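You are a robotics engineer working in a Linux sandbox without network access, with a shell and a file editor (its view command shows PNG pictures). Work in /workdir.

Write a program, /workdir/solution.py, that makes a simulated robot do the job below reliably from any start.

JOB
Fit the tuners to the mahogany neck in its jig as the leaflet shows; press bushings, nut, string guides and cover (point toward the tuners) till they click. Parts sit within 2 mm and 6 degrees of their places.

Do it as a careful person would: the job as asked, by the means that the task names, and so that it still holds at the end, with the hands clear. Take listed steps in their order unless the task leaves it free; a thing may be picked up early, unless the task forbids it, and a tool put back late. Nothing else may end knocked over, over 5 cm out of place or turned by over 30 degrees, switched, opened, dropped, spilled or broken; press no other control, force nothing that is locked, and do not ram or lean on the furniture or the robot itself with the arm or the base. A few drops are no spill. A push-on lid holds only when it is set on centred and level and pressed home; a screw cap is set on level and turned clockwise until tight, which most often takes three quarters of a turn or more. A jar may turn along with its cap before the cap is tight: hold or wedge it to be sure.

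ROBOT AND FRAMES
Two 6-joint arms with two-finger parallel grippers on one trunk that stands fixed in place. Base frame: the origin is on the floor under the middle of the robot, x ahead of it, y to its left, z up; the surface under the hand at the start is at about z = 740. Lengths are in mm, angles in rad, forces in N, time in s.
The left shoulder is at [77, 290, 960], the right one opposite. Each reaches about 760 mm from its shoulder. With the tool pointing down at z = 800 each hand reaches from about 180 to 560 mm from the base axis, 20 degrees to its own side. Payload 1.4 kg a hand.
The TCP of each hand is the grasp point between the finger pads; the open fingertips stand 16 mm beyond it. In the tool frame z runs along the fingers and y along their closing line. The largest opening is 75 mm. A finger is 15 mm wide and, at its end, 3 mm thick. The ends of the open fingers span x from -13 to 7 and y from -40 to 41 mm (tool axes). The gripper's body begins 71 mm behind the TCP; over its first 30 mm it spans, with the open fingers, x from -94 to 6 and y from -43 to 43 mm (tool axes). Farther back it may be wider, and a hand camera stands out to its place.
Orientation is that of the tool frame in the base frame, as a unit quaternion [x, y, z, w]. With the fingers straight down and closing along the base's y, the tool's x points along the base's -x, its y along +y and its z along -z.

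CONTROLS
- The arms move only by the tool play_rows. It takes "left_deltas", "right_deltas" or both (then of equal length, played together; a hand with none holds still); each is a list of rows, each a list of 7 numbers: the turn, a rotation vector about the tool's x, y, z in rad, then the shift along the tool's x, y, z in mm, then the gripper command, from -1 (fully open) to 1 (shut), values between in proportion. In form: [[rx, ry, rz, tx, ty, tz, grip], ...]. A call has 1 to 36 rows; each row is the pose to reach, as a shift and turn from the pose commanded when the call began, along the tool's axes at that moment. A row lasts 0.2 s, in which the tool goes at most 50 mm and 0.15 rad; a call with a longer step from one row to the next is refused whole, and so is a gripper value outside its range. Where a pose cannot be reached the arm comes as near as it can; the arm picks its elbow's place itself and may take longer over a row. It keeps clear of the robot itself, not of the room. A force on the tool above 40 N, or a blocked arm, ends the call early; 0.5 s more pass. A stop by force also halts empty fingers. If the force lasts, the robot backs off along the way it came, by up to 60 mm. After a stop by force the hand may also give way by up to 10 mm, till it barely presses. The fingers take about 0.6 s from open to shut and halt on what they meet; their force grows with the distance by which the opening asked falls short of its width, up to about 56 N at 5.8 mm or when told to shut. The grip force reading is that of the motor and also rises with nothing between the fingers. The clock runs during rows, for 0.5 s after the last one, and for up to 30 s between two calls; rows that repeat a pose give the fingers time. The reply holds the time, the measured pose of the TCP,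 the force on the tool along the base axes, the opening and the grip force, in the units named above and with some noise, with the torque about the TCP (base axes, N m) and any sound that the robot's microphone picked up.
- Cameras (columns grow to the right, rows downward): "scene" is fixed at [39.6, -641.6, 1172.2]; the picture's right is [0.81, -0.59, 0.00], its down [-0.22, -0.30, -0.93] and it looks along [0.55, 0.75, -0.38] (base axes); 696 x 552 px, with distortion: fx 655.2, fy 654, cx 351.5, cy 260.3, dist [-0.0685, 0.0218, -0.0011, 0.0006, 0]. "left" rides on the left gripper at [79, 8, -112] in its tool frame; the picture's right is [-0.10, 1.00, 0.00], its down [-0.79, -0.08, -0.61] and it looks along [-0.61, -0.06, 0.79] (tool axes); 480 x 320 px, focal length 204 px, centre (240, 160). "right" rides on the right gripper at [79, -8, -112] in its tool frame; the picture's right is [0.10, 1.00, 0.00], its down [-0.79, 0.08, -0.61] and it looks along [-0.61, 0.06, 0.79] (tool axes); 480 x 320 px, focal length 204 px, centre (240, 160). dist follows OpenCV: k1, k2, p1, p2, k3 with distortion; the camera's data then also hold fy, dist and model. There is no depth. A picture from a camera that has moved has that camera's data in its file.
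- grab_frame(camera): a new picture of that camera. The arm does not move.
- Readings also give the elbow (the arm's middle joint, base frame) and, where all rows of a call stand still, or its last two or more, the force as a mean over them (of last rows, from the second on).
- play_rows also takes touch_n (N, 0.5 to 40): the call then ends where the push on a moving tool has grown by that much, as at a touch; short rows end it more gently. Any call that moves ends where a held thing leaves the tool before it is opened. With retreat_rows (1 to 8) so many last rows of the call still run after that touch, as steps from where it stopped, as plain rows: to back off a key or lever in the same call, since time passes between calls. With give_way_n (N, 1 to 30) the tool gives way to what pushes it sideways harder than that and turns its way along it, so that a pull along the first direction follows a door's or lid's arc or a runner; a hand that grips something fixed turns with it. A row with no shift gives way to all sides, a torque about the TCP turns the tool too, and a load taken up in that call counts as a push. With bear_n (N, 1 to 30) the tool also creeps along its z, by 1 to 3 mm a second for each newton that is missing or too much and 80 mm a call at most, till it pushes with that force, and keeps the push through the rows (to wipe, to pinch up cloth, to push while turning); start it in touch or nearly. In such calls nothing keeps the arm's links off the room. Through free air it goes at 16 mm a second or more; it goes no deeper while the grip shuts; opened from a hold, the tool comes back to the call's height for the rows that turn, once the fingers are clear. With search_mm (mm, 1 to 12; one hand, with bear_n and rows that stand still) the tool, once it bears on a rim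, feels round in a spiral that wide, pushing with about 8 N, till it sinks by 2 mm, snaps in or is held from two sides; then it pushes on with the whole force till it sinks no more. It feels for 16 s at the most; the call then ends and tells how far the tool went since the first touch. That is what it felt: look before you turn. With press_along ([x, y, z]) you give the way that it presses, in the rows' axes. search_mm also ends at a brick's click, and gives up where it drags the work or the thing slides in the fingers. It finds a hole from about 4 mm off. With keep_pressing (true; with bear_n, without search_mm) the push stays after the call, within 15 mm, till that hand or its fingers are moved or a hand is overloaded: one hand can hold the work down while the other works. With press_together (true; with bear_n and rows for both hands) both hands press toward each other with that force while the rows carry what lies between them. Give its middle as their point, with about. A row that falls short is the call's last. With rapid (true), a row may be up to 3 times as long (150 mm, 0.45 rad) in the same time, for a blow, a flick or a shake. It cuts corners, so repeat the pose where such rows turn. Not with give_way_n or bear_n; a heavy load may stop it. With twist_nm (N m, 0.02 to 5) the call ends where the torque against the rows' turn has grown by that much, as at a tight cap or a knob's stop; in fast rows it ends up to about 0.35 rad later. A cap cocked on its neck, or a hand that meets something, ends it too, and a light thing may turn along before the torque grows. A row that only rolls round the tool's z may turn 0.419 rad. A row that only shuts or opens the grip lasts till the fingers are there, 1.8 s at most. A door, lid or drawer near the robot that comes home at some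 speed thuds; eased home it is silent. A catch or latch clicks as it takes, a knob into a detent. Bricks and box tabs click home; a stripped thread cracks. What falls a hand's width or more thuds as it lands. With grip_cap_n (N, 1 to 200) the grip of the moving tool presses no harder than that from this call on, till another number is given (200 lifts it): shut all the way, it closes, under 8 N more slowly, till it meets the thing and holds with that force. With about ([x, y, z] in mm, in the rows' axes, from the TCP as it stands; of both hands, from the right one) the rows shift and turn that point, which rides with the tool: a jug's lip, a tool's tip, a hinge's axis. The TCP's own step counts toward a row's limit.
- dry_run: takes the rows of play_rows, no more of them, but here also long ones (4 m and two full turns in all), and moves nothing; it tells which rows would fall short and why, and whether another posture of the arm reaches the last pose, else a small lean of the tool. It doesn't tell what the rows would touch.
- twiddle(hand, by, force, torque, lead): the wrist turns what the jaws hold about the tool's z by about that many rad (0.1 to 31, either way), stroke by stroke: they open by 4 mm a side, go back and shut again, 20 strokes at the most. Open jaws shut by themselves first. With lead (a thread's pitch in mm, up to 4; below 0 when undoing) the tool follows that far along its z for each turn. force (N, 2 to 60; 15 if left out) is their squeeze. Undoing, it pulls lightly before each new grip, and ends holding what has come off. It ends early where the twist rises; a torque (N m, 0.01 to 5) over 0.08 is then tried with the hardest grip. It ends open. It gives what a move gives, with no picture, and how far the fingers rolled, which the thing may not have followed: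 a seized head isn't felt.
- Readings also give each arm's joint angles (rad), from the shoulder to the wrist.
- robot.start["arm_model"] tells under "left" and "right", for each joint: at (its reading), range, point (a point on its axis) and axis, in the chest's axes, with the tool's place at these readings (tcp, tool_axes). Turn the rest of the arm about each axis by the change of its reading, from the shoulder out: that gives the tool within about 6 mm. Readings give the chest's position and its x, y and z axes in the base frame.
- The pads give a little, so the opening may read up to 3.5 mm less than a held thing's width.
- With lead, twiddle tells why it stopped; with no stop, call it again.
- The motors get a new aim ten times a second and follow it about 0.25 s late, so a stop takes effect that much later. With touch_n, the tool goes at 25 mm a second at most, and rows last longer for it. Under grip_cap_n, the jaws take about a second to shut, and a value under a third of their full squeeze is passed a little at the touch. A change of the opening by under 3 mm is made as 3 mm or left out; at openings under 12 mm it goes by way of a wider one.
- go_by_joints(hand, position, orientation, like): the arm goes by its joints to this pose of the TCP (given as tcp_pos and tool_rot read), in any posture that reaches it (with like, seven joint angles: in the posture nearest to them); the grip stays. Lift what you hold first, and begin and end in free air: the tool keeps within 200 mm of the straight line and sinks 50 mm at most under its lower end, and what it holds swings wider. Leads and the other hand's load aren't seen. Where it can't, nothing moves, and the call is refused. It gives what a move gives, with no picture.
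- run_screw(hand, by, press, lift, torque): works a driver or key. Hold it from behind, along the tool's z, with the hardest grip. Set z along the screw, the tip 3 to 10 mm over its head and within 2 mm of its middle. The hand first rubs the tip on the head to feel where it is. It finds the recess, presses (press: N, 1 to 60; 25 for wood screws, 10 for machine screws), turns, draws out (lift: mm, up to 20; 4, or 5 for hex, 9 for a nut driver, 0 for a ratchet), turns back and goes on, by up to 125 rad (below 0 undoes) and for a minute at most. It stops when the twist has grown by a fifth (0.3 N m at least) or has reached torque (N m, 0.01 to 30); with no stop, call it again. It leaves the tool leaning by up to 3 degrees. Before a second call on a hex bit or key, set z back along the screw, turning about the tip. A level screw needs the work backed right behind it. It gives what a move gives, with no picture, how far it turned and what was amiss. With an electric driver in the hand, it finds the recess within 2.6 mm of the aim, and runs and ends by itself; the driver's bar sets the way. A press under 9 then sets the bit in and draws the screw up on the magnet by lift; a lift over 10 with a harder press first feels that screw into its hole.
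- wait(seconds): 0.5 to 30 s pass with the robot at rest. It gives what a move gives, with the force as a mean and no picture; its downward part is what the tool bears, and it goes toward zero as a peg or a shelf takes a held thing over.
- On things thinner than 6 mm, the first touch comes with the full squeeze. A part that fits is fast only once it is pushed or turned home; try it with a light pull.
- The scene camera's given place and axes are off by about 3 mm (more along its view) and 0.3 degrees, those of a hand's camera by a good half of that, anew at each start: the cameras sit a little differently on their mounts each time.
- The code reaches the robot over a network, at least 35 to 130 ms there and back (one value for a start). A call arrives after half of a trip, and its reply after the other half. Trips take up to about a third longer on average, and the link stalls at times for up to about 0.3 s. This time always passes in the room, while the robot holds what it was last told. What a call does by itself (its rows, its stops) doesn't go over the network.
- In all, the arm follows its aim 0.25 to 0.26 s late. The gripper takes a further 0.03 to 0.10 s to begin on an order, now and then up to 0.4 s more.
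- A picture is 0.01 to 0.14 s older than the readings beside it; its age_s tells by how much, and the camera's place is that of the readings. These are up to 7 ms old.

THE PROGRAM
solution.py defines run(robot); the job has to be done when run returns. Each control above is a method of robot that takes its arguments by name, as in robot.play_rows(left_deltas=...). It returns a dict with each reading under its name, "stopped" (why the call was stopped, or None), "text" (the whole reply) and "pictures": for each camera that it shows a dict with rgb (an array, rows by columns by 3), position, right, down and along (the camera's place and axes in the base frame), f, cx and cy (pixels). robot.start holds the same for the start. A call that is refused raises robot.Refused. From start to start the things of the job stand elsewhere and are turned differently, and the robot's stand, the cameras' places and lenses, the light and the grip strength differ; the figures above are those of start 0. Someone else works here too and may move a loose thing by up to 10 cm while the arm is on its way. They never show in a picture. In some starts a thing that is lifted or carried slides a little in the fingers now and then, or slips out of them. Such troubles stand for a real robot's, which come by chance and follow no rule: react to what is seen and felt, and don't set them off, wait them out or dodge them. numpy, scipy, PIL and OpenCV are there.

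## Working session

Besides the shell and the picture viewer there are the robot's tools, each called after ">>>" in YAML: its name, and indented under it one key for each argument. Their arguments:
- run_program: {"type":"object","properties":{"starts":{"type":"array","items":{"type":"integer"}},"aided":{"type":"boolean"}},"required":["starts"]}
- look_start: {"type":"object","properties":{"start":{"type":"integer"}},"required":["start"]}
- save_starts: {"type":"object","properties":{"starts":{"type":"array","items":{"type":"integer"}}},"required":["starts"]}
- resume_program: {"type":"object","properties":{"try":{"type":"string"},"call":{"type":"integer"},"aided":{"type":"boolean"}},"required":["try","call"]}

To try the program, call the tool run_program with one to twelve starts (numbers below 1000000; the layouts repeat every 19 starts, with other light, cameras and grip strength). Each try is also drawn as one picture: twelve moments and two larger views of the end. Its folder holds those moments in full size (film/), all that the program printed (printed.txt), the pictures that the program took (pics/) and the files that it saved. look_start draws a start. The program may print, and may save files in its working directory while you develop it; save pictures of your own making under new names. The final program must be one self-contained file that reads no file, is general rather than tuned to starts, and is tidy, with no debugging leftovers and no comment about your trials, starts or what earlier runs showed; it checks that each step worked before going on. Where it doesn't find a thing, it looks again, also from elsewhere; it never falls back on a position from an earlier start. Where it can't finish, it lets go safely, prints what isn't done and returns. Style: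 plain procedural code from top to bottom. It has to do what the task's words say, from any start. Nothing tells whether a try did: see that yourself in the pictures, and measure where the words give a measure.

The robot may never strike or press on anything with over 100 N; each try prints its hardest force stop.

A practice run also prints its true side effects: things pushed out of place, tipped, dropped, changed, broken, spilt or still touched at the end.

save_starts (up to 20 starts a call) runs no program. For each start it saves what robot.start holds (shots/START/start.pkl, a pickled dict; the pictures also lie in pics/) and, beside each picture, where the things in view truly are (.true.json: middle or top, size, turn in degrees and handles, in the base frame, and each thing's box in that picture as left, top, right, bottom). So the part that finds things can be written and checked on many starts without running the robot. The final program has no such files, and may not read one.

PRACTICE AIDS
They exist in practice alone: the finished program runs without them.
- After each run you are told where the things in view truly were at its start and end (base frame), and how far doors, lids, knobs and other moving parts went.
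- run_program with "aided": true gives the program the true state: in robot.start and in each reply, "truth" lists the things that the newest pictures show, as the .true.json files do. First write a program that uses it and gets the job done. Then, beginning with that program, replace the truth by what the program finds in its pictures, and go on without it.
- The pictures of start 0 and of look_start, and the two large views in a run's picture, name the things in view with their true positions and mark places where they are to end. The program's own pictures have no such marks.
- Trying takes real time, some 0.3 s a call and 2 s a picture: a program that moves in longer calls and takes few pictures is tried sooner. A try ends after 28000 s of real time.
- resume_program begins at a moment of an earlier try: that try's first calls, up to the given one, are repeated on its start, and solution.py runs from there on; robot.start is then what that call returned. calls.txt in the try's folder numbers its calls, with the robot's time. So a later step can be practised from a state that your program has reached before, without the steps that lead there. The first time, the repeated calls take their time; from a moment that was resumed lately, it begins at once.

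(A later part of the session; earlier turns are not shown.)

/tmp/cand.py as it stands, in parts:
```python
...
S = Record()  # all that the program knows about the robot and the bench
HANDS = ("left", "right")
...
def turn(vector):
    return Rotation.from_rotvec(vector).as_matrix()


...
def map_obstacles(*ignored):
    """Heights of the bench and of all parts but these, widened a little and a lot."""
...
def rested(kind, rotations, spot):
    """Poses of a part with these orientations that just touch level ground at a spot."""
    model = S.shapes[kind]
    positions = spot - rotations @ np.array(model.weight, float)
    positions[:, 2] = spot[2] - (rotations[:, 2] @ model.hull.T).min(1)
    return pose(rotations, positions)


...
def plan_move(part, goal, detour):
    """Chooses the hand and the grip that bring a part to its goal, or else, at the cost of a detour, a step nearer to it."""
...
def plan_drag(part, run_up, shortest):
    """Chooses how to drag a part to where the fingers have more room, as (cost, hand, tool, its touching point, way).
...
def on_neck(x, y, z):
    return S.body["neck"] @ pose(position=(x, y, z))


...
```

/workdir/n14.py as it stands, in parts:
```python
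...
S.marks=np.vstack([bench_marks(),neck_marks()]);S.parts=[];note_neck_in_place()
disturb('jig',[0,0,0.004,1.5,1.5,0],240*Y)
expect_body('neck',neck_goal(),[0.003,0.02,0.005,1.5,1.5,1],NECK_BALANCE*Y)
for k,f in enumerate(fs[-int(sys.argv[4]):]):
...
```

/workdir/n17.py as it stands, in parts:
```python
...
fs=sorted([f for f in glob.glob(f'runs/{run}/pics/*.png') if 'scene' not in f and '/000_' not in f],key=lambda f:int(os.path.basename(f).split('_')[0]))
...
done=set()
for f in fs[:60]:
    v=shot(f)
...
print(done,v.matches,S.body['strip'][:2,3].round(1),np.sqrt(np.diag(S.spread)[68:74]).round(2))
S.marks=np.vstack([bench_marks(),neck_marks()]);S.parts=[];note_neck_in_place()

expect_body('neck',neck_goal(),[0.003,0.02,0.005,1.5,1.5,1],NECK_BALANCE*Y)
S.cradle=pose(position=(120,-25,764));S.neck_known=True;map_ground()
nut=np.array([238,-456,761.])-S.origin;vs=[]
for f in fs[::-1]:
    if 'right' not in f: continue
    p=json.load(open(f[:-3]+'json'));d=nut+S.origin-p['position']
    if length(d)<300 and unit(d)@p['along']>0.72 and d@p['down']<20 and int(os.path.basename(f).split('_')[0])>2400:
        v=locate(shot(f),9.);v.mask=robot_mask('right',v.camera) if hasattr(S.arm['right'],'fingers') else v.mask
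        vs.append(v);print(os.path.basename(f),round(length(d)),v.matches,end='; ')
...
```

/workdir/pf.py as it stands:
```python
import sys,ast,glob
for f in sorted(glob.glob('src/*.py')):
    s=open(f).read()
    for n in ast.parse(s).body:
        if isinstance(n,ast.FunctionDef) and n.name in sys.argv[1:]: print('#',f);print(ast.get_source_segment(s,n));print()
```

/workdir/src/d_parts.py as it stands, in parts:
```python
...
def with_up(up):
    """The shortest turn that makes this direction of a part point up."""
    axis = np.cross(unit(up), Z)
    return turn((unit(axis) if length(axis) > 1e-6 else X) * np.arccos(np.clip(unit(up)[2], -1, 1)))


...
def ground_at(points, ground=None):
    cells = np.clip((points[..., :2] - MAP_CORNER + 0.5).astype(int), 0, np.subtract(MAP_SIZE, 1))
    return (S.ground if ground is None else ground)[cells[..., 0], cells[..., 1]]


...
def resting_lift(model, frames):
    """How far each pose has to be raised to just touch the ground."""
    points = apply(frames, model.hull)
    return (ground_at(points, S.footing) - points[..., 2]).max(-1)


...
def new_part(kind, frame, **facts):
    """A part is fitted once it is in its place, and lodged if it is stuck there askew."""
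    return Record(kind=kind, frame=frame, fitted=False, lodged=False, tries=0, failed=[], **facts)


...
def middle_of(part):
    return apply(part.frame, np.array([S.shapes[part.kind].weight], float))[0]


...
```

```bash
cd /workdir && python pf.py plan_drag pressing_poses plan_move feasible_move grip_choices is_doubtful recount | grep -v '^$' | cut -c1-200; grep -n "resting" src/*.py | grep -v resting_lift | cut -c1-160
```

```text
# src/d_parts.py
def is_doubtful(part):
    return part.edges < 0.3 and not (part.fitted or part.lodged)
# src/f_survey.py
def recount(views, area):
    """Strikes off the loose parts that have left an area, and adds those that are new in it."""
    map_ground()
    for part in [part for part in S.parts if not part.fitted and not part.lodged]:
        showing = views_on(views, middle_of(part))
        if showing and lies_within(part, area):
            seen = refit(part.kind, showing, part.frame, np.diag([0.01, 0.01, 0.02, 1, 1, 0.1]))
            if seen.colour < 0.1:
                S.parts.remove(part)
    found = find_parts(views, area, [part for part in S.parts if not is_doubtful(part)])
    S.parts = [part for part in S.parts if not (is_doubtful(part) and any(overlap(each, part) for each in found))] + found
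    note("recount", views=views, found=found)
# src/g_plan.py
def grip_choices(kind, holds, makeshifts):
    """Tool poses in a part's frame. A hold is (its centre, the fingers' closing lines, its width, depths in the pads).
    A makeshift hold only serves to move the part to a better spot.
    """
    tools, widths, costs, rough = [], [], [], []
    for number, (centre, lines, width, depths) in enumerate(holds + makeshifts):
        spots = np.array([(x, 0, 16 - depth) for x in (-2.5, 0.5, 3.3) for depth in depths] + [(x, 0, 16 - depths[0]) for x in (-4.2, 4.8)])
        inside = np.minimum(16 - spots[:, 2], np.minimum(6 - spots[:, 0], 0.8 * (spots[:, 0] + 5) + 0.6 * (16 - spots[:, 2])))
        for line in lines:
            for pitch in np.arange(-180, 180, 6) * DEG:
                rotation = turn(line) @ pointing_down(0, pitch)
                frames = pose(rotation, centre - spots @ rotation.T)
                x, y, z = np.moveaxis(apply(inverse(frames), S.shapes[kind].skin[:, :3]), -1, 0)
                fouled = (abs(y) > width / 2 + 0.3) & (abs(y) < width / 2 + 11 + 0.2 * (16 - z)) & (z < 17.5) & (x < 7.5) & (x > -6.5 - 0.8 * (16 - z))
                clear = ~fouled.any(1)
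                tools += list(frames[clear])
                widths += [width] * clear.sum()
                rough += [number >= len(holds)] * clear.sum()
                costs += list(0.33 * np.maximum(4.2 - inside[clear], 0) ** 2 + 0.02 * abs(spots[clear, 0] - 0.5))
    tools, widths, rough = np.array(tools), np.array(widths), np.array(rough)
    return Record(tools=tools, widths=widths, costs=costs + 3 * rough, rough=rough, righting=righting_costs(kind, tools, widths + OPENING))
# src/g_plan.py
def plan_move(part, goal, detour):
    """Chooses the hand and the grip that bring a part to its goal, or else, at the cost of a detour, a step nearer to it."""
    grips, plans = S.grips[part.kind], []
    costs = {hand: pick_costs(hand, part) for hand in HANDS}
    finishing = {hand: finishing_costs(hand, part.kind, goal) for hand in HANDS}
    for hand in HANDS:
        total = costs[hand] + finishing[hand]
        plans.append((total.min(), hand, total.argmin(), True))
    for hand in HANDS if min(plans)[0] > detour + 2 else []:
        chosen = np.nonzero(costs[hand] < min(costs[hand].min() + 8, min(plans)[0] - detour))[0]
        if len(chosen):
            which, _, cost = staging(hand, part.kind, grips.tools[chosen], grips.widths[chosen] + OPENING, costs[hand][chosen], goal, finishing)
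            if cost < np.inf:
                plans.append((cost + detour, hand, chosen[which], False))
    cost, hand, index, direct = min(plans)
    return Record(hand=hand, grip=grips.tools[index], width=grips.widths[index], direct=direct, cost=cost)
# src/g_plan.py
def pressing_poses(top, pitches):
    """Tool poses with the fingertips' flat ends or their lowest edge on a point, and where that point is in the tool."""
    yaws, pitches = np.array([(yaw, pitch) for yaw in range(0, 360, 10) for pitch in pitches]).T * DEG
    rotations = np.array([pointing_down(yaw, pitch) for yaw, pitch in zip(yaws, pitches)])
    tips = np.outer(0.5 + 5.3 * np.sign(pitches), X) + 16.3 * Z
    return pose(rotations, top - np.einsum("nij,nj->ni", rotations, tips)), tips
# src/g_plan.py
def plan_drag(part, run_up, shortest):
    """Chooses how to drag a part to where the fingers have more room, as (cost, hand, tool, its touching point, way).
    With a run-up the fingertips start behind the part's top, so as to hook it.
    """
    def awkwardness(way):
        there = new_part(part.kind, shifted(part.frame, way))
        x, y, _ = hub + way + S.origin
        remoteness = max(215 - x, np.hypot(x - 60, abs(y) - 300) - 600, 0)
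        return min(40, *(pick_costs(hand, there).min() for hand in HANDS)) + remoteness / 4
    model, plans = S.shapes[part.kind], [(np.inf, None, None, None, None)]
    skin, hub = apply(part.frame, model.skin[:, :3]), apply(part.frame, np.array([model.weight], float))[0]
    tools, tips = pressing_poses(skin[np.argmax(skin[:, 2] - 0.3 * length(skin[:, :2] - hub[:2]))], (-25, -15, 0, 15, 25, 35, 48, 58))
    heading = np.arange(0, 360, 30) * DEG + turn_of(S.body["strip"])[2]
    for way in (turn(np.outer(heading, Z))[:, None, :, 0] * np.unique(np.maximum([8, 15, 25, 40, 70], shortest))[:, None]).reshape(-1, 3):
        course, start = np.outer([0.15, 0.3, 0.5, 0.75, 1], way), -run_up * unit(way)
        if resting_lift(model, shifted(part.frame, course)).max() < 2 and hub[0] + way[0] > TABLE_FRONT + 20 and -330 < hub[1] + way[1] < 540:
            later = (awkwardness(0.7 * way) + awkwardness(way)) / 2 + length(way) / 15
            for hand in HANDS:
                costs = later + 2 * np.mean([pose_cost(hand, shifted(tools, shift), 0, 0) for shift in (start, way / 2, way)], 0)
                plans.append((costs.min(), hand, shifted(tools[costs.argmin()], start), tips[costs.argmin()], way))
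    return min(plans, key=lambda plan: plan[0])
# src/h_handle.py
def feasible_move(part, goal, detour):
    """The best move for a part among those that the robot says it can make, or None."""
    map_obstacles(part)
    for _ in range(12):
        move = plan_move(part, goal, detour)
        if move.cost == np.inf:
            break
        tool = part.frame @ move.grip
        part.failed.append((move.hand, tool))
        set_fingers(move.hand, move.width + OPENING)
        if can_reach(move.hand, [shifted(tool, 25 * approach_of(tool)), tool]):
            return move
    return None
src/d_parts.py:102:def attitudes(resting, leaning, yaws):
src/d_parts.py:104:    ups = np.array([with_up(np.array(up, float)) for up in [*resting, *leaning]])
src/d_parts.py:106:    return Record(rotations=(spins[None] @ ups[:, None]).reshape(-1, 3, 3), resting=unit(np.array(resting, float)),
src/d_parts.py:107:                  level=np.repeat(np.arange(len(ups)) < len(resting), len(spins)))
src/g_plan.py:225:    """Ways to let a part go within so many degrees of a resting attitude, as (tool poses, which grips, costs)."""
```

```bash
cd /workdir && python - <<'E'
s=open('n17.py').read()
s=s[:s.index("nut=np.array([238")]+'''
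S.parts=[]
for h in HANDS: S.arm[h].load=0.
for xy in ((-155,-289),(-90,-60),(-80,200),(0,-200),(90,-120)):
    g=float(ground_at(np.array([[*xy,0.]]))[0])
    fr=rested('nut',(turn(Z*0.8)@with_up(X))[None],np.array([*xy,g]))[0]
    part=new_part('nut',fr);S.parts=[part];map_obstacles(part)
    mv=plan_move(part,on_neck(0,103.6,20.5),3.5);d=plan_drag(part,0,8)
    print(xy,middle_of(part).round(1),'move',mv.hand,mv.direct,round(mv.cost,1),'drag',round(d[0],1),d[1],d[4] if d[4] is None else d[4].round(),round(float(resting_lift(S.shapes['nut'],fr)),1),flush=True)
'''
open('n18.py','w').write(s.replace("for f in fs[:60]","for f in fs[:40]"))
E
timeout 100 python n18.py 108_start1022 393 -167 1; python pf.py pose_cost resting_lift | grep -v '^$'
```

```text
{'right', 'left'} 88 [-130.   186.3] [0.   0.   0.   0.08 0.47 0.01]
(-155, -289) [-155.  -289.   761.5] move right False 9.6 drag 1.0 right [ 8. -0.  0.] 0.0
(-90, -60) [-90.  -60.  761.5] move right False 8.6 drag 1.0 right [ 8. -0.  0.] 0.0
(-80, 200) [-80.  200.  761.5] move right False 8.0 drag 1.0 left [ 8. -0.  0.] 0.0
(0, -200) [   0.  -200.   770.5] move right False 7.9 drag 1.0 right [ 8. -0.  0.] 0.0
(90, -120) [  90.  -120.   770.5] move right False 8.0 drag 1.0 right [-8.  0.  0.] 0.0
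# src/d_parts.py
def resting_lift(model, frames):
    """How far each pose has to be raised to just touch the ground."""
    points = apply(frames, model.hull)
    return (ground_at(points, S.footing) - points[..., 2]).max(-1)
# src/g_plan.py
def pose_cost(hand, tools, openings, stroke=OPENING):
    """How poorly these tool poses suit the arm and the room round them."""
    costs, openings = tilt_cost(tools), np.broadcast_to(openings, len(tools))
    chosen = np.nonzero(costs < np.inf)[0]
    down = tools[chosen]
    costs[chosen] += reach_cost(hand, down) + 0.3 * np.minimum(reach_cost(hand, shifted(down, 30 * Z)), 10)
    costs[chosen] += np.maximum(*(body_cost(hand, shifted(down, lift * Z), openings[chosen]) for lift in (-3, 20)))
    chosen = np.nonzero(costs < np.inf)[0]
    costs[chosen] += clash_cost(tools[chosen], openings[chosen], stroke=stroke)
    for refused, width in S.arm[hand].refused:
        apart = length((tools[chosen] - refused)[:, :3] / [0.7, 0.7, 0.7, 70])
        costs[chosen] += 6 * np.exp(-np.sum(apart**2, 1)) * (openings[chosen] > width - 12)
    return costs
```

```bash
cd /workdir && python build.py && diff cand_108.py solution.py; cp solution.py cand_109.py
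```

```text
unused top: set()
undefined: set()
3003 lines
742c742
<                      attitudes=attitudes([Y, Z], rolled_nut, range(0, 180, 5))),
---
>                      attitudes=attitudes([Y, Z, X], rolled_nut, range(0, 180, 5))),
```

>>> run_program:
  starts: [1027,1028,1029,1030,1031]

```text
start 1027: the program ran to its end; ended at 2198 s after 1695 calls; force stops 0; side effects: none; picture: runs/109_start1027/film.png
truly, at the start (base frame, mm): mahogany neck middle [514.0, 268.0, 777.0], turned -91.0 degrees; bass side tuner middle [305.0, -125.0, 767.0], turned 19.0 degrees; bass side tuner middle [382.0, -88.0, 767.0], turned 70.0 degrees; bass side tuner middle [533.0, -101.0, 762.0], turned 49.0 degrees; treble side tuner middle [459.0, -199.0, 767.0], turned -65.0 degrees; treble side tuner middle [378.0, -192.0, 767.0], turned 12.0 degrees; treble side tuner middle [534.0, -203.0, 762.0], turned 5.0 degrees; tuner bushing middle [255.0, 89.0, 753.0], turned 132.0 degrees; tuner bushing middle [295.0, -43.0, 744.0], turned 28.0 degrees; tuner bushing middle [281.0, 132.0, 753.0], turned -18.0 degrees; tuner bushing middle [294.0, 42.0, 744.0], turned 96.0 degrees; tuner bushing middle [233.0, -40.0, 746.0], turned -175.0 degrees; tuner bushing middle [228.0, 54.0, 744.0], turned -21.0 degrees; bone nut middle [225.0, 462.0, 742.0], turned -176.0 degrees; truss rod cover middle [294.0, 336.0, 749.0], turned -134.0 degrees; string guide middle [292.0, 424.0, 744.0], turned -128.0 degrees
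truly, at the end (base frame, mm): mahogany neck middle [393.0, 271.0, 783.0], turned -90.0 degrees; bass side tuner middle [429.0, 71.0, 777.0], turned -90.0 degrees; bass side tuner middle [429.0, -9.0, 777.0], turned -90.0 degrees; bass side tuner middle [429.0, 31.0, 777.0], turned -90.0 degrees; treble side tuner middle [357.0, 31.0, 777.0], turned 90.0 degrees; treble side tuner middle [357.0, -9.0, 777.0], turned 90.0 degrees; treble side tuner middle [357.0, 71.0, 777.0], turned 90.0 degrees; tuner bushing middle [372.0, 34.0, 783.0], turned 71.0 degrees; tuner bushing middle [414.0, -6.0, 783.0], turned -28.0 degrees; tuner bushing middle [414.0, 34.0, 783.0], turned -170.0 degrees; tuner bushing middle [372.0, -6.0, 783.0], turned 22.0 degrees; tuner bushing middle [372.0, 74.0, 783.0], turned 15.0 degrees; tuner bushing middle [414.0, 74.0, 783.0], turned 46.0 degrees; bone nut middle [393.0, 138.0, 795.0], turned -90.0 degrees; truss rod cover middle [393.0, 107.0, 783.0], turned -90.0 degrees; string guide middle [374.0, 104.0, 786.0], turned -90.0 degrees
the last check of the neck: the neck isn't to be found
All parts are fitted.

start 1028: the program ran to its end; ended at 3464 s after 2480 calls; force stops 0; side effects: none; picture: runs/109_start1028/film.png
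truly, at the start (base frame, mm): mahogany neck middle [483.0, 54.0, 777.0], turned -89.0 degrees; bass side tuner middle [189.0, -406.0, 761.0], turned 96.0 degrees; bass side tuner middle [268.0, -287.0, 767.0], turned -23.0 degrees; bass side tuner middle [509.0, -311.0, 758.0], turned -26.0 degrees; treble side tuner middle [252.0, -386.0, 767.0], turned -178.0 degrees; treble side tuner middle [345.0, -394.0, 767.0], turned 90.0 degrees; treble side tuner middle [463.0, -431.0, 767.0], turned -159.0 degrees; tuner bushing middle [246.0, 16.0, 744.0], turned -74.0 degrees; tuner bushing middle [247.0, -118.0, 744.0], turned 151.0 degrees; tuner bushing middle [229.0, 106.0, 753.0], turned 141.0 degrees; tuner bushing middle [182.0, -117.0, 746.0], turned 107.0 degrees; tuner bushing middle [212.0, -167.0, 753.0], turned -90.0 degrees; tuner bushing middle [179.0, -181.0, 744.0], turned -90.0 degrees; bone nut middle [214.0, 244.0, 751.0], turned 86.0 degrees; truss rod cover middle [176.0, 192.0, 746.0], turned -119.0 degrees; string guide middle [243.0, 180.0, 744.0], turned 127.0 degrees
truly, at the end (base frame, mm): mahogany neck middle [347.0, 69.0, 783.0], turned -89.0 degrees; treble side tuner middle [315.0, -212.0, 777.0], turned 90.0 degrees; treble side tuner middle [315.0, -172.0, 777.0], turned 90.0 degrees; tuner board middle [345.0, -355.0, 744.0], turned -90.0 degrees
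bushing 4: the bushing doesn't sit in its place
the cover: the cover isn't where it was put
the cover: the right hand didn't get to its place
the cover: the right hand didn't get to its place
the cover: the right hand didn't get to its place
the cover: the cover has slid in the fingers
string guide 2: the guide can't be brought to its place in this grip
All parts are fitted.

start 1029: the program ran to its end; ended at 2576 s after 1967 calls; force stops 0; side effects: none; picture: runs/109_start1029/film.png
truly, at the start (base frame, mm): mahogany neck middle [564.0, 229.0, 777.0], turned -92.0 degrees; bass side tuner middle [321.0, -118.0, 761.0], turned 115.0 degrees; bass side tuner middle [505.0, -292.0, 767.0], turned -173.0 degrees; bass side tuner middle [578.0, -176.0, 768.0], turned 123.0 degrees; treble side tuner middle [386.0, -302.0, 762.0], turned -169.0 degrees; treble side tuner middle [445.0, -244.0, 767.0], turned 90.0 degrees; treble side tuner middle [580.0, -239.0, 767.0], turned 118.0 degrees; tuner bushing middle [328.0, -53.0, 753.0], turned -88.0 degrees; tuner bushing middle [264.0, 269.0, 744.0], turned 118.0 degrees; tuner bushing middle [332.0, 79.0, 753.0], turned -94.0 degrees; tuner bushing middle [279.0, 185.0, 744.0], turned -88.0 degrees; tuner bushing middle [342.0, -13.0, 746.0], turned 180.0 degrees; tuner bushing middle [278.0, 77.0, 744.0], turned -38.0 degrees; bone nut middle [305.0, 326.0, 751.0], turned -147.0 degrees; truss rod cover middle [305.0, 366.0, 754.0], turned -85.0 degrees; string guide middle [320.0, 409.0, 753.0], turned -165.0 degrees
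truly, at the end (base frame, mm): mahogany neck middle [443.0, 222.0, 783.0], turned -90.0 degrees; bass side tuner middle [479.0, -59.0, 777.0], turned -90.0 degrees; bass side tuner middle [479.0, 21.0, 777.0], turned -90.0 degrees; bass side tuner middle [479.0, -19.0, 777.0], turned -90.0 degrees; treble side tuner middle [407.0, 21.0, 777.0], turned 90.0 degrees; treble side tuner middle [407.0, -59.0, 777.0], turned 90.0 degrees; treble side tuner middle [407.0, -19.0, 777.0], turned 90.0 degrees; bone nut middle [443.0, 88.0, 795.0], turned -90.0 degrees; truss rod cover middle [443.0, 58.0, 783.0], turned -89.0 degrees; neck jig middle [442.0, 222.0, 755.0], turned -90.0 degrees; fittings board middle [311.0, 169.0, 748.0], turned -90.0 degrees; tuner board middle [445.0, -205.0, 744.0], turned -90.0 degrees; neck cradle middle [564.0, 229.0, 752.0], turned -92.0 degrees
bushing 2: the bushing isn't in the fingers as it should be
bushing 4: the bushing has slid in the fingers
string guide 2: the guide isn't where it was
All parts are fitted.

start 1030: the program ran to its end; ended at 2476 s after 1805 calls; force stops 0; side effects: none; picture: runs/109_start1030/film.png
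truly, at the start (base frame, mm): mahogany neck middle [518.0, 201.0, 777.0], turned -90.0 degrees; bass side tuner middle [261.0, -185.0, 767.0], turned 167.0 degrees; bass side tuner middle [395.0, -168.0, 767.0], turned -90.0 degrees; bass side tuner middle [550.0, -160.0, 761.0], turned -28.0 degrees; treble side tuner middle [261.0, -253.0, 767.0], turned 96.0 degrees; treble side tuner middle [375.0, -264.0, 767.0], turned 123.0 degrees; treble side tuner middle [477.0, -247.0, 767.0], turned -152.0 degrees; tuner bushing middle [253.0, 60.0, 753.0], turned -34.0 degrees; tuner bushing middle [277.0, 152.0, 753.0], turned -5.0 degrees; tuner bushing middle [298.0, -15.0, 744.0], turned -144.0 degrees; tuner bushing middle [296.0, 78.0, 744.0], turned 52.0 degrees; tuner bushing middle [297.0, 17.0, 744.0], turned -128.0 degrees; tuner bushing middle [286.0, -99.0, 744.0], turned 4.0 degrees; bone nut middle [279.0, 410.0, 751.0], turned 0.0 degrees; truss rod cover middle [231.0, 302.0, 754.0], turned -44.0 degrees; string guide middle [206.0, 207.0, 744.0], turned -19.0 degrees
truly, at the end (base frame, mm): mahogany neck middle [393.0, 221.0, 783.0], turned -90.0 degrees; neck jig middle [392.0, 221.0, 755.0], turned -90.0 degrees; tuner board middle [395.0, -205.0, 744.0], turned -90.0 degrees; neck cradle middle [518.0, 201.0, 752.0], turned -90.0 degrees
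the nut: the nut doesn't click
the nut: the nut isn't where it was
All parts are fitted.

start 1031: the program ran to its end; ended at 2505 s after 1908 calls; force stops 0; side effects: none; picture: runs/109_start1031/film.png
truly, at the start (base frame, mm): mahogany neck middle [598.0, 125.0, 777.0], turned -90.0 degrees; bass side tuner middle [379.0, -340.0, 767.0], turned -179.0 degrees; bass side tuner middle [477.0, -267.0, 767.0], turned -116.0 degrees; bass side tuner middle [558.0, -246.0, 767.0], turned 8.0 degrees; treble side tuner middle [343.0, -409.0, 762.0], turned 176.0 degrees; treble side tuner middle [491.0, -372.0, 767.0], turned 31.0 degrees; treble side tuner middle [578.0, -386.0, 769.0], turned 67.0 degrees; tuner bushing middle [282.0, -96.0, 746.0], turned -90.0 degrees; tuner bushing middle [300.0, 159.0, 753.0], turned 141.0 degrees; tuner bushing middle [279.0, -59.0, 744.0], turned -32.0 degrees; tuner bushing middle [342.0, 37.0, 746.0], turned 65.0 degrees; tuner bushing middle [344.0, 1.0, 744.0], turned -32.0 degrees; tuner bushing middle [319.0, 69.0, 753.0], turned -87.0 degrees; bone nut middle [282.0, 307.0, 749.0], turned -180.0 degrees; truss rod cover middle [287.0, 244.0, 754.0], turned -177.0 degrees; string guide middle [314.0, 210.0, 753.0], turned -86.0 degrees
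truly, at the end (base frame, mm): mahogany neck middle [443.0, 122.0, 783.0], turned -90.0 degrees; bass side tuner middle [478.0, -79.0, 777.0], turned -90.0 degrees; bass side tuner middle [479.0, -159.0, 777.0], turned -90.0 degrees; bass side tuner middle [479.0, -119.0, 777.0], turned -90.0 degrees; treble side tuner middle [407.0, -119.0, 777.0], turned 90.0 degrees; treble side tuner middle [407.0, -159.0, 777.0], turned 90.0 degrees; treble side tuner middle [407.0, -79.0, 777.0], turned 90.0 degrees; tuner bushing middle [464.0, -75.0, 783.0], turned 43.0 degrees; tuner bushing middle [422.0, -115.0, 783.0], turned 131.0 degrees; tuner bushing middle [464.0, -155.0, 783.0], turned 65.0 degrees; tuner bushing middle [422.0, -155.0, 783.0], turned 38.0 degrees; tuner bushing middle [422.0, -75.0, 783.0], turned 11.0 degrees; tuner bushing middle [464.0, -115.0, 783.0], turned -106.0 degrees; bone nut middle [443.0, -12.0, 795.0], turned 90.0 degrees; truss rod cover middle [443.0, -42.0, 783.0], turned -90.0 degrees; tuner board middle [444.0, -313.0, 744.0], turned -91.0 degrees
bushing 1: the bushing isn't in the fingers as it should be
All parts are fitted.
```

```bash
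cd /workdir && python fin2.py 109 && cp v/a.png v/b.png && sed -e "s/^disturb('jig',\[0,0,0.004,1.5,1.5,0\],240\*Y)/S.body['jig']=twisted(S.body['jig'],np.array([0,0,0.016,4.5,-2,0]),240*Y);disturb('jig',[0,0,0.01,3,3,0],240*Y);doubt_boards(3)/" -e "s/expect_body('neck',neck_goal(),\[0.003,0.02,0.005,1.5,1.5,1\]/expect_body('neck',neck_goal(),[0.003,0.02,0.01,3,3,1]/" n14.py > n19.py && timeout 60 python n19.py 109_start1028 343 -168 30 | tail -8
```

```text
2522_left.png 125 23 [[0.9, 1.0, -0.2], [4.0, 1.0, 0.1], [7.6, 1.0, 0.5]] [ 8.8 -1.6]
2528_left.png 113 13 [[0.8, 0.9, -0.2], [3.7, 0.9, 0.2], [6.9, 0.9, 0.7]] [ 8.7 -1.6]
2529_right.png 192 24 [[0.8, 0.9, -0.2], [3.6, 0.9, 0.2], [6.9, 0.9, 0.7]] [ 8.7 -1.5]
2539_right.png 187 23 [[0.8, 0.8, -0.2], [3.6, 0.8, 0.2], [6.9, 0.9, 0.7]] [ 8.7 -1.5]
2544_right.png 288 72 [[0.8, 0.8, -0.2], [3.6, 0.8, 0.2], [6.8, 0.8, 0.7]] [ 8.7 -1.5]
2550_left.png 232 54 [[0.8, 0.8, -0.2], [3.6, 0.8, 0.2], [6.8, 0.8, 0.7]] [ 8.7 -1.5]
2555_left.png 191 129 [[0.8, 0.8, -0.2], [3.6, 0.8, 0.2], [6.8, 0.8, 0.6]] [ 8.7 -1.5]
strip [-130.2  187.3] board [   3.8 -187.1]
```

View /workdir/v/b.png

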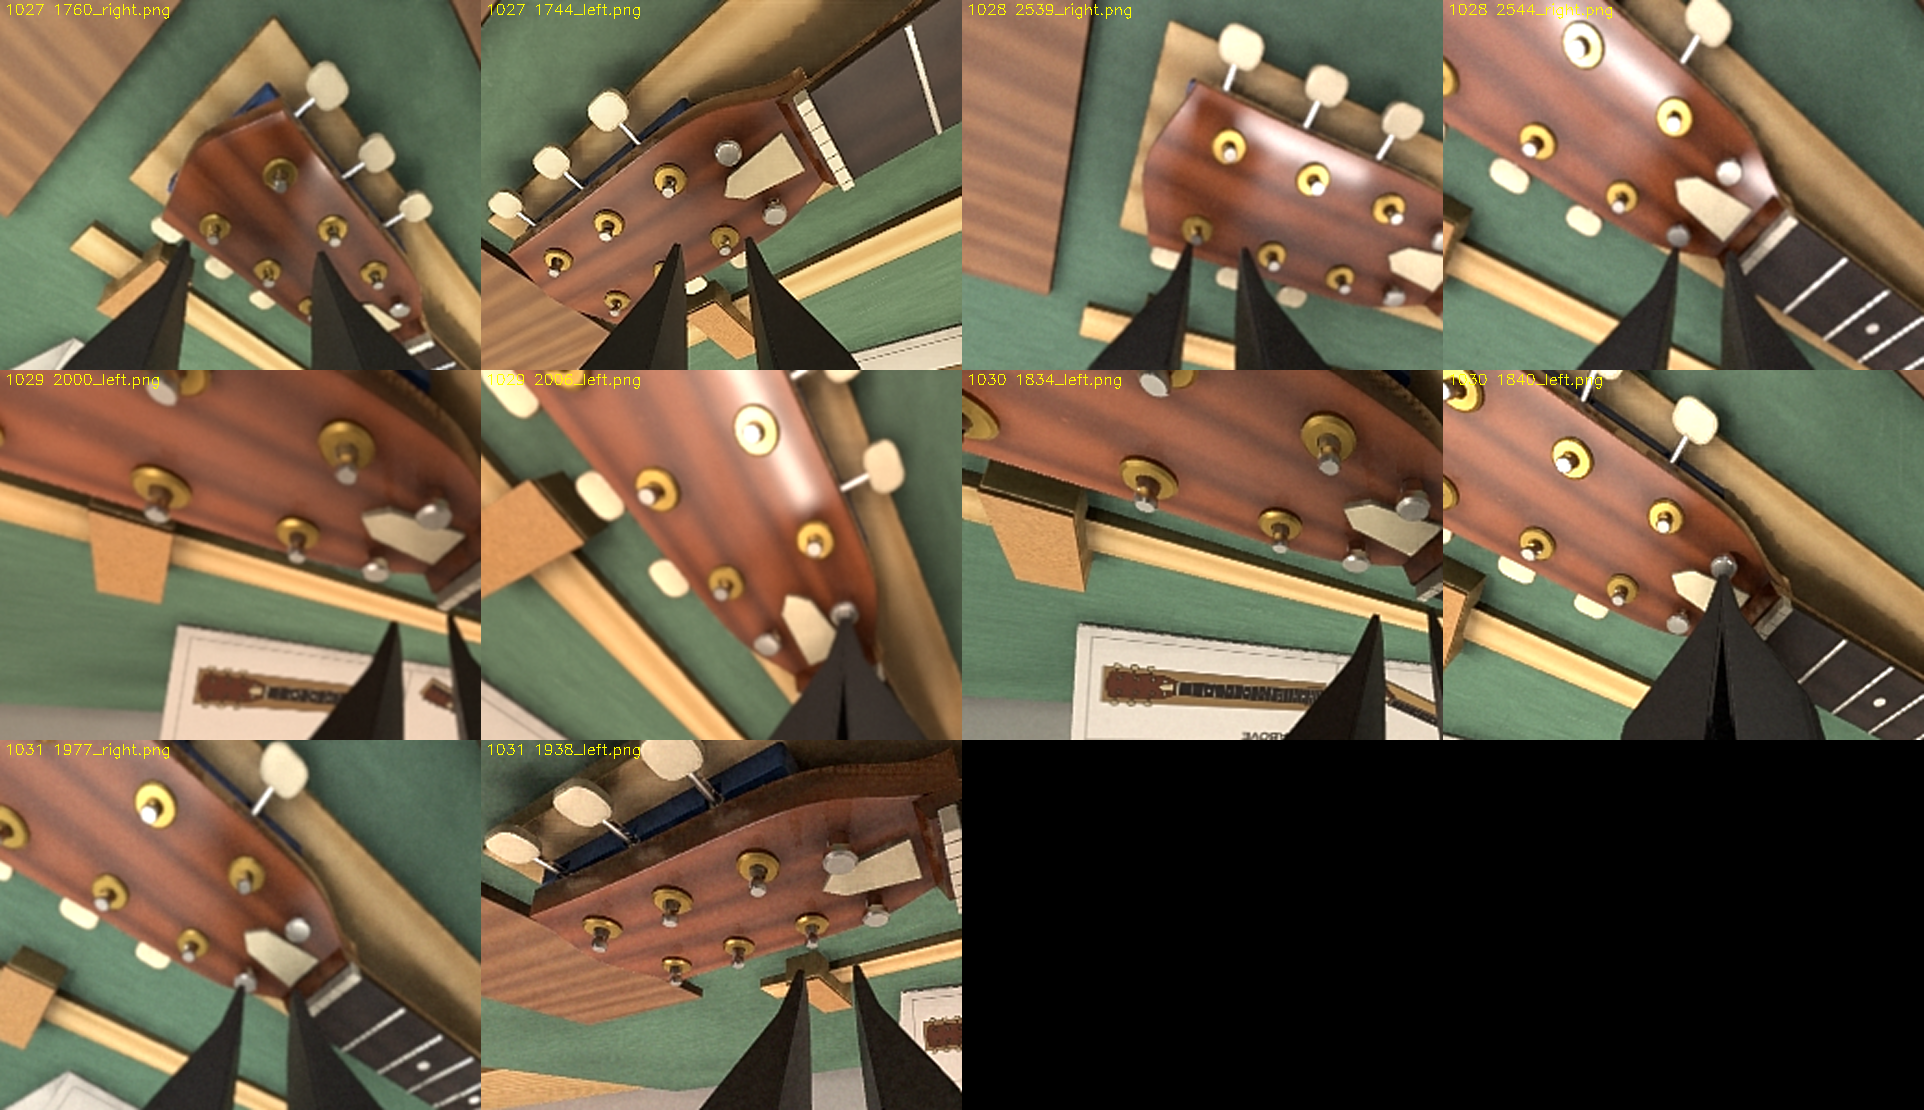

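View /workdir/v/a.png

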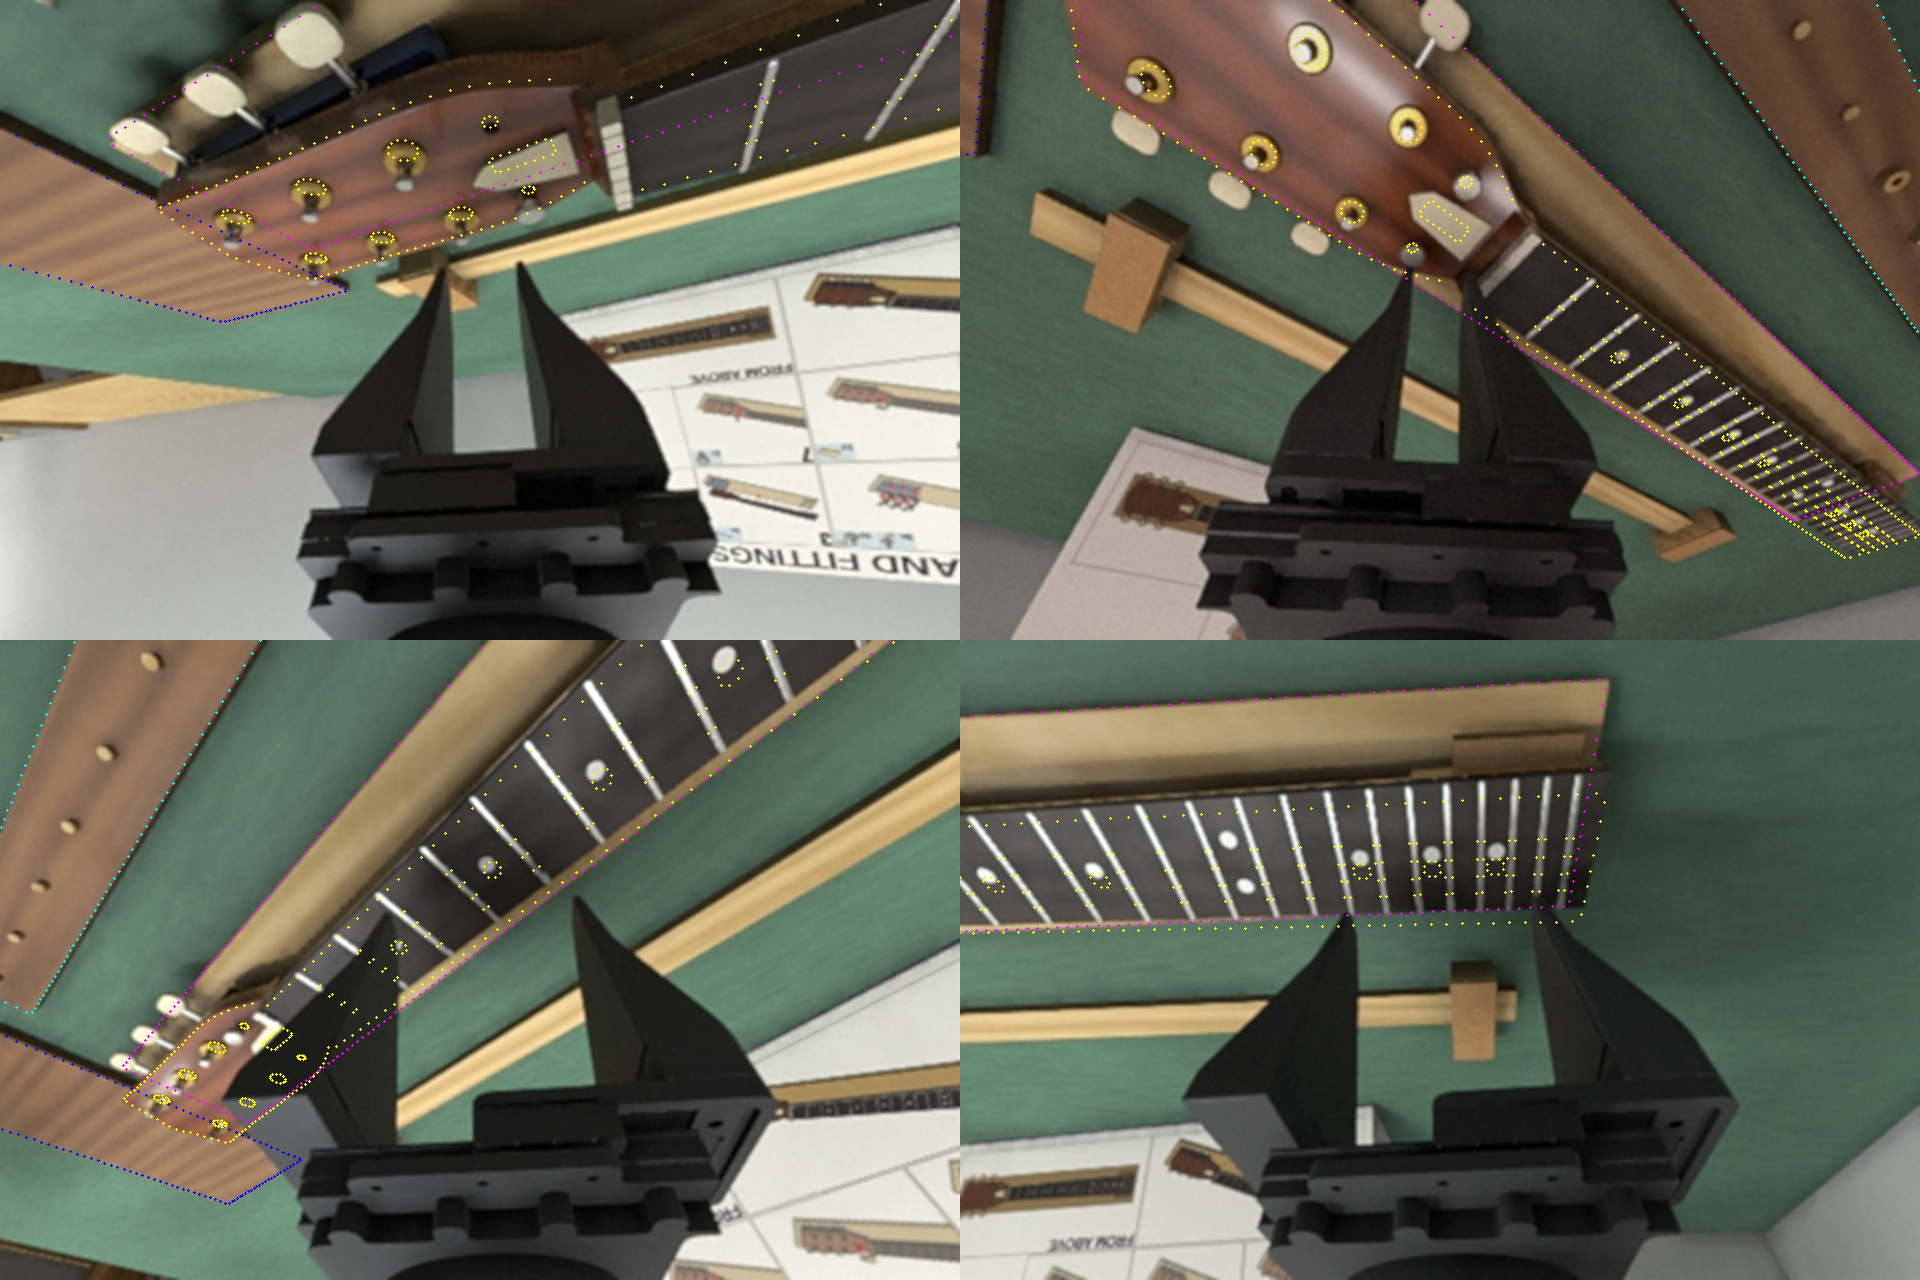

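```bash
cd /workdir && sed -i "s/0,0,0.016,4.5,-2,0/0,0,0.019,4.2,-1.5,0/; s/\[0.003,0.02,0.01,3,3,1\]/[0.003,0.02,0.006,1.5,1.5,1]/" n19.py && timeout 60 python n19.py 109_start1028 343 -168 4 | tail -5
```

```text
2539_right.png 212 50 [[0.3, -0.2, -0.2], [-0.6, -0.2, -0.1], [-1.6, -0.2, -0.0]] [ 8.4 -1. ]
2544_right.png 375 158 [[0.2, 0.1, -0.3], [-0.4, 0.0, -0.3], [-1.0, 0.0, -0.3]] [ 8.4 -1. ]
2550_left.png 275 98 [[-0.0, -0.7, 0.4], [-0.5, -0.7, 0.3], [-1.0, -0.7, 0.1]] [ 8.1 -1.2]
2555_left.png 240 174 [[-0.0, -0.5, 0.3], [-0.4, -0.5, 0.1], [-0.8, -0.5, -0.1]] [ 8.2 -1.2]
strip [-130.7  186.9] board [   3.6 -186.8]
```

View /workdir/v/a.png

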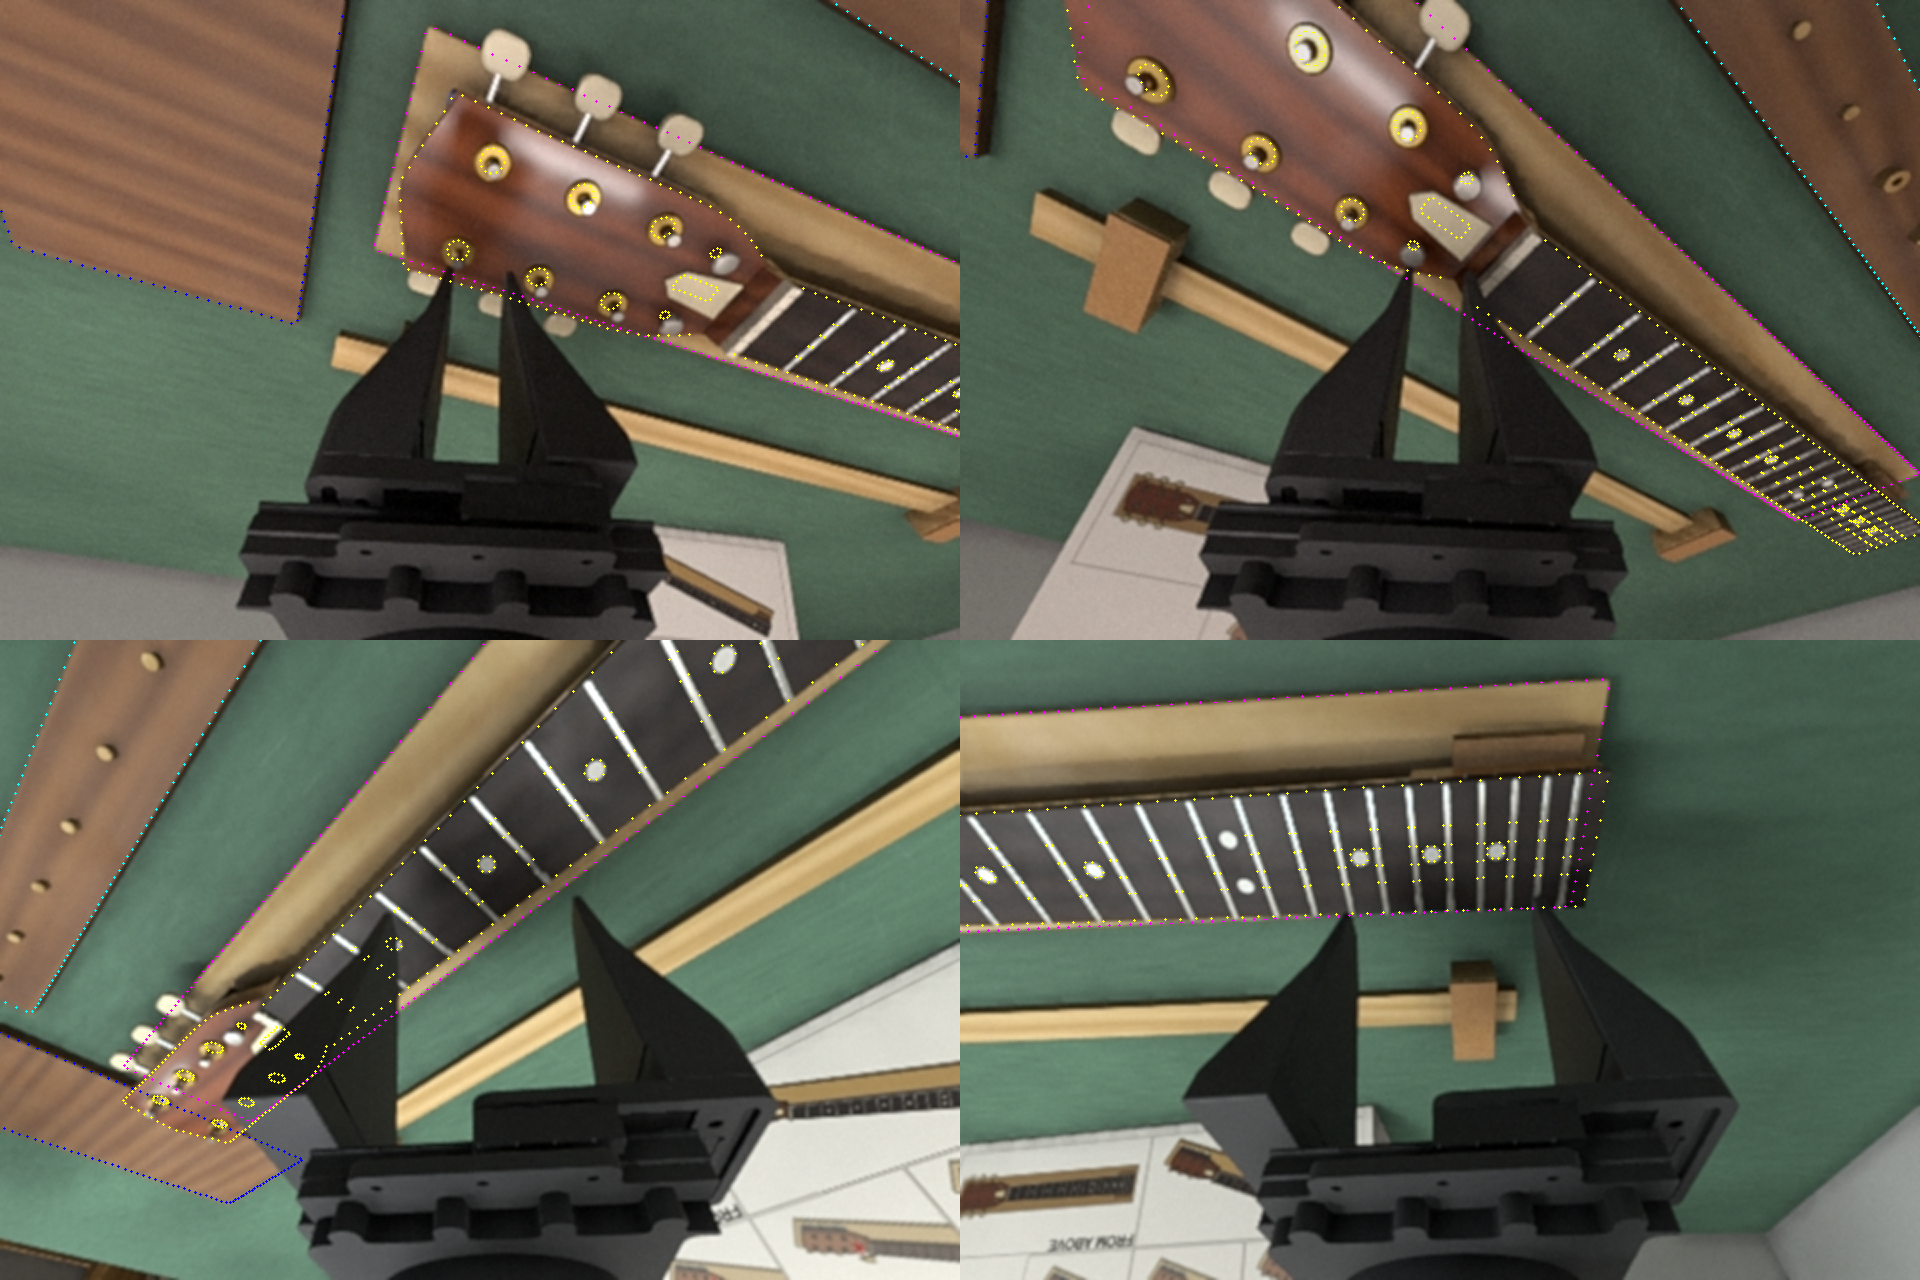

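```bash
cd /workdir && cmp solution.py cand_109.py && cmp solution.py runs/109_start1027/solution.py && echo same; grep -n -i -E "open\(|pickle|truth|note\(|checkpoint|start [0-9]|debug|TODO|^import|^from" solution.py; grep -n "print(" solution.py; python - <<'E'
import glob,os,cv2,numpy as np
fs=sorted([f for f in glob.glob('runs/109_start1030/pics/*.png') if 'scene' not in f],key=lambda f:int(os.path.basename(f).split('_')[0]))[-6:]
ims=[cv2.resize(cv2.imread(f),None,fx=1.35,fy=1.35,interpolation=cv2.INTER_CUBIC) for f in fs]
cv2.imwrite('v/a.png',np.vstack([np.hstack(ims[:3]),np.hstack(ims[3:])]))
E
```

```text
same
6:import cv2
7:import numpy as np
8:from scipy.spatial.transform import Rotation
128:# The readings differ from the truth by joint offsets, sag, backlash, the camera's mount, the arm's
2960:            print(f"{task}: {trouble}")
2983:            print(f"The {hand} hand stays where it is: {trouble}")
3000:        print("All parts are fitted.")
3002:        print("Not done:", ", ".join(step[0] for step in STEPS[S.done:]))
```

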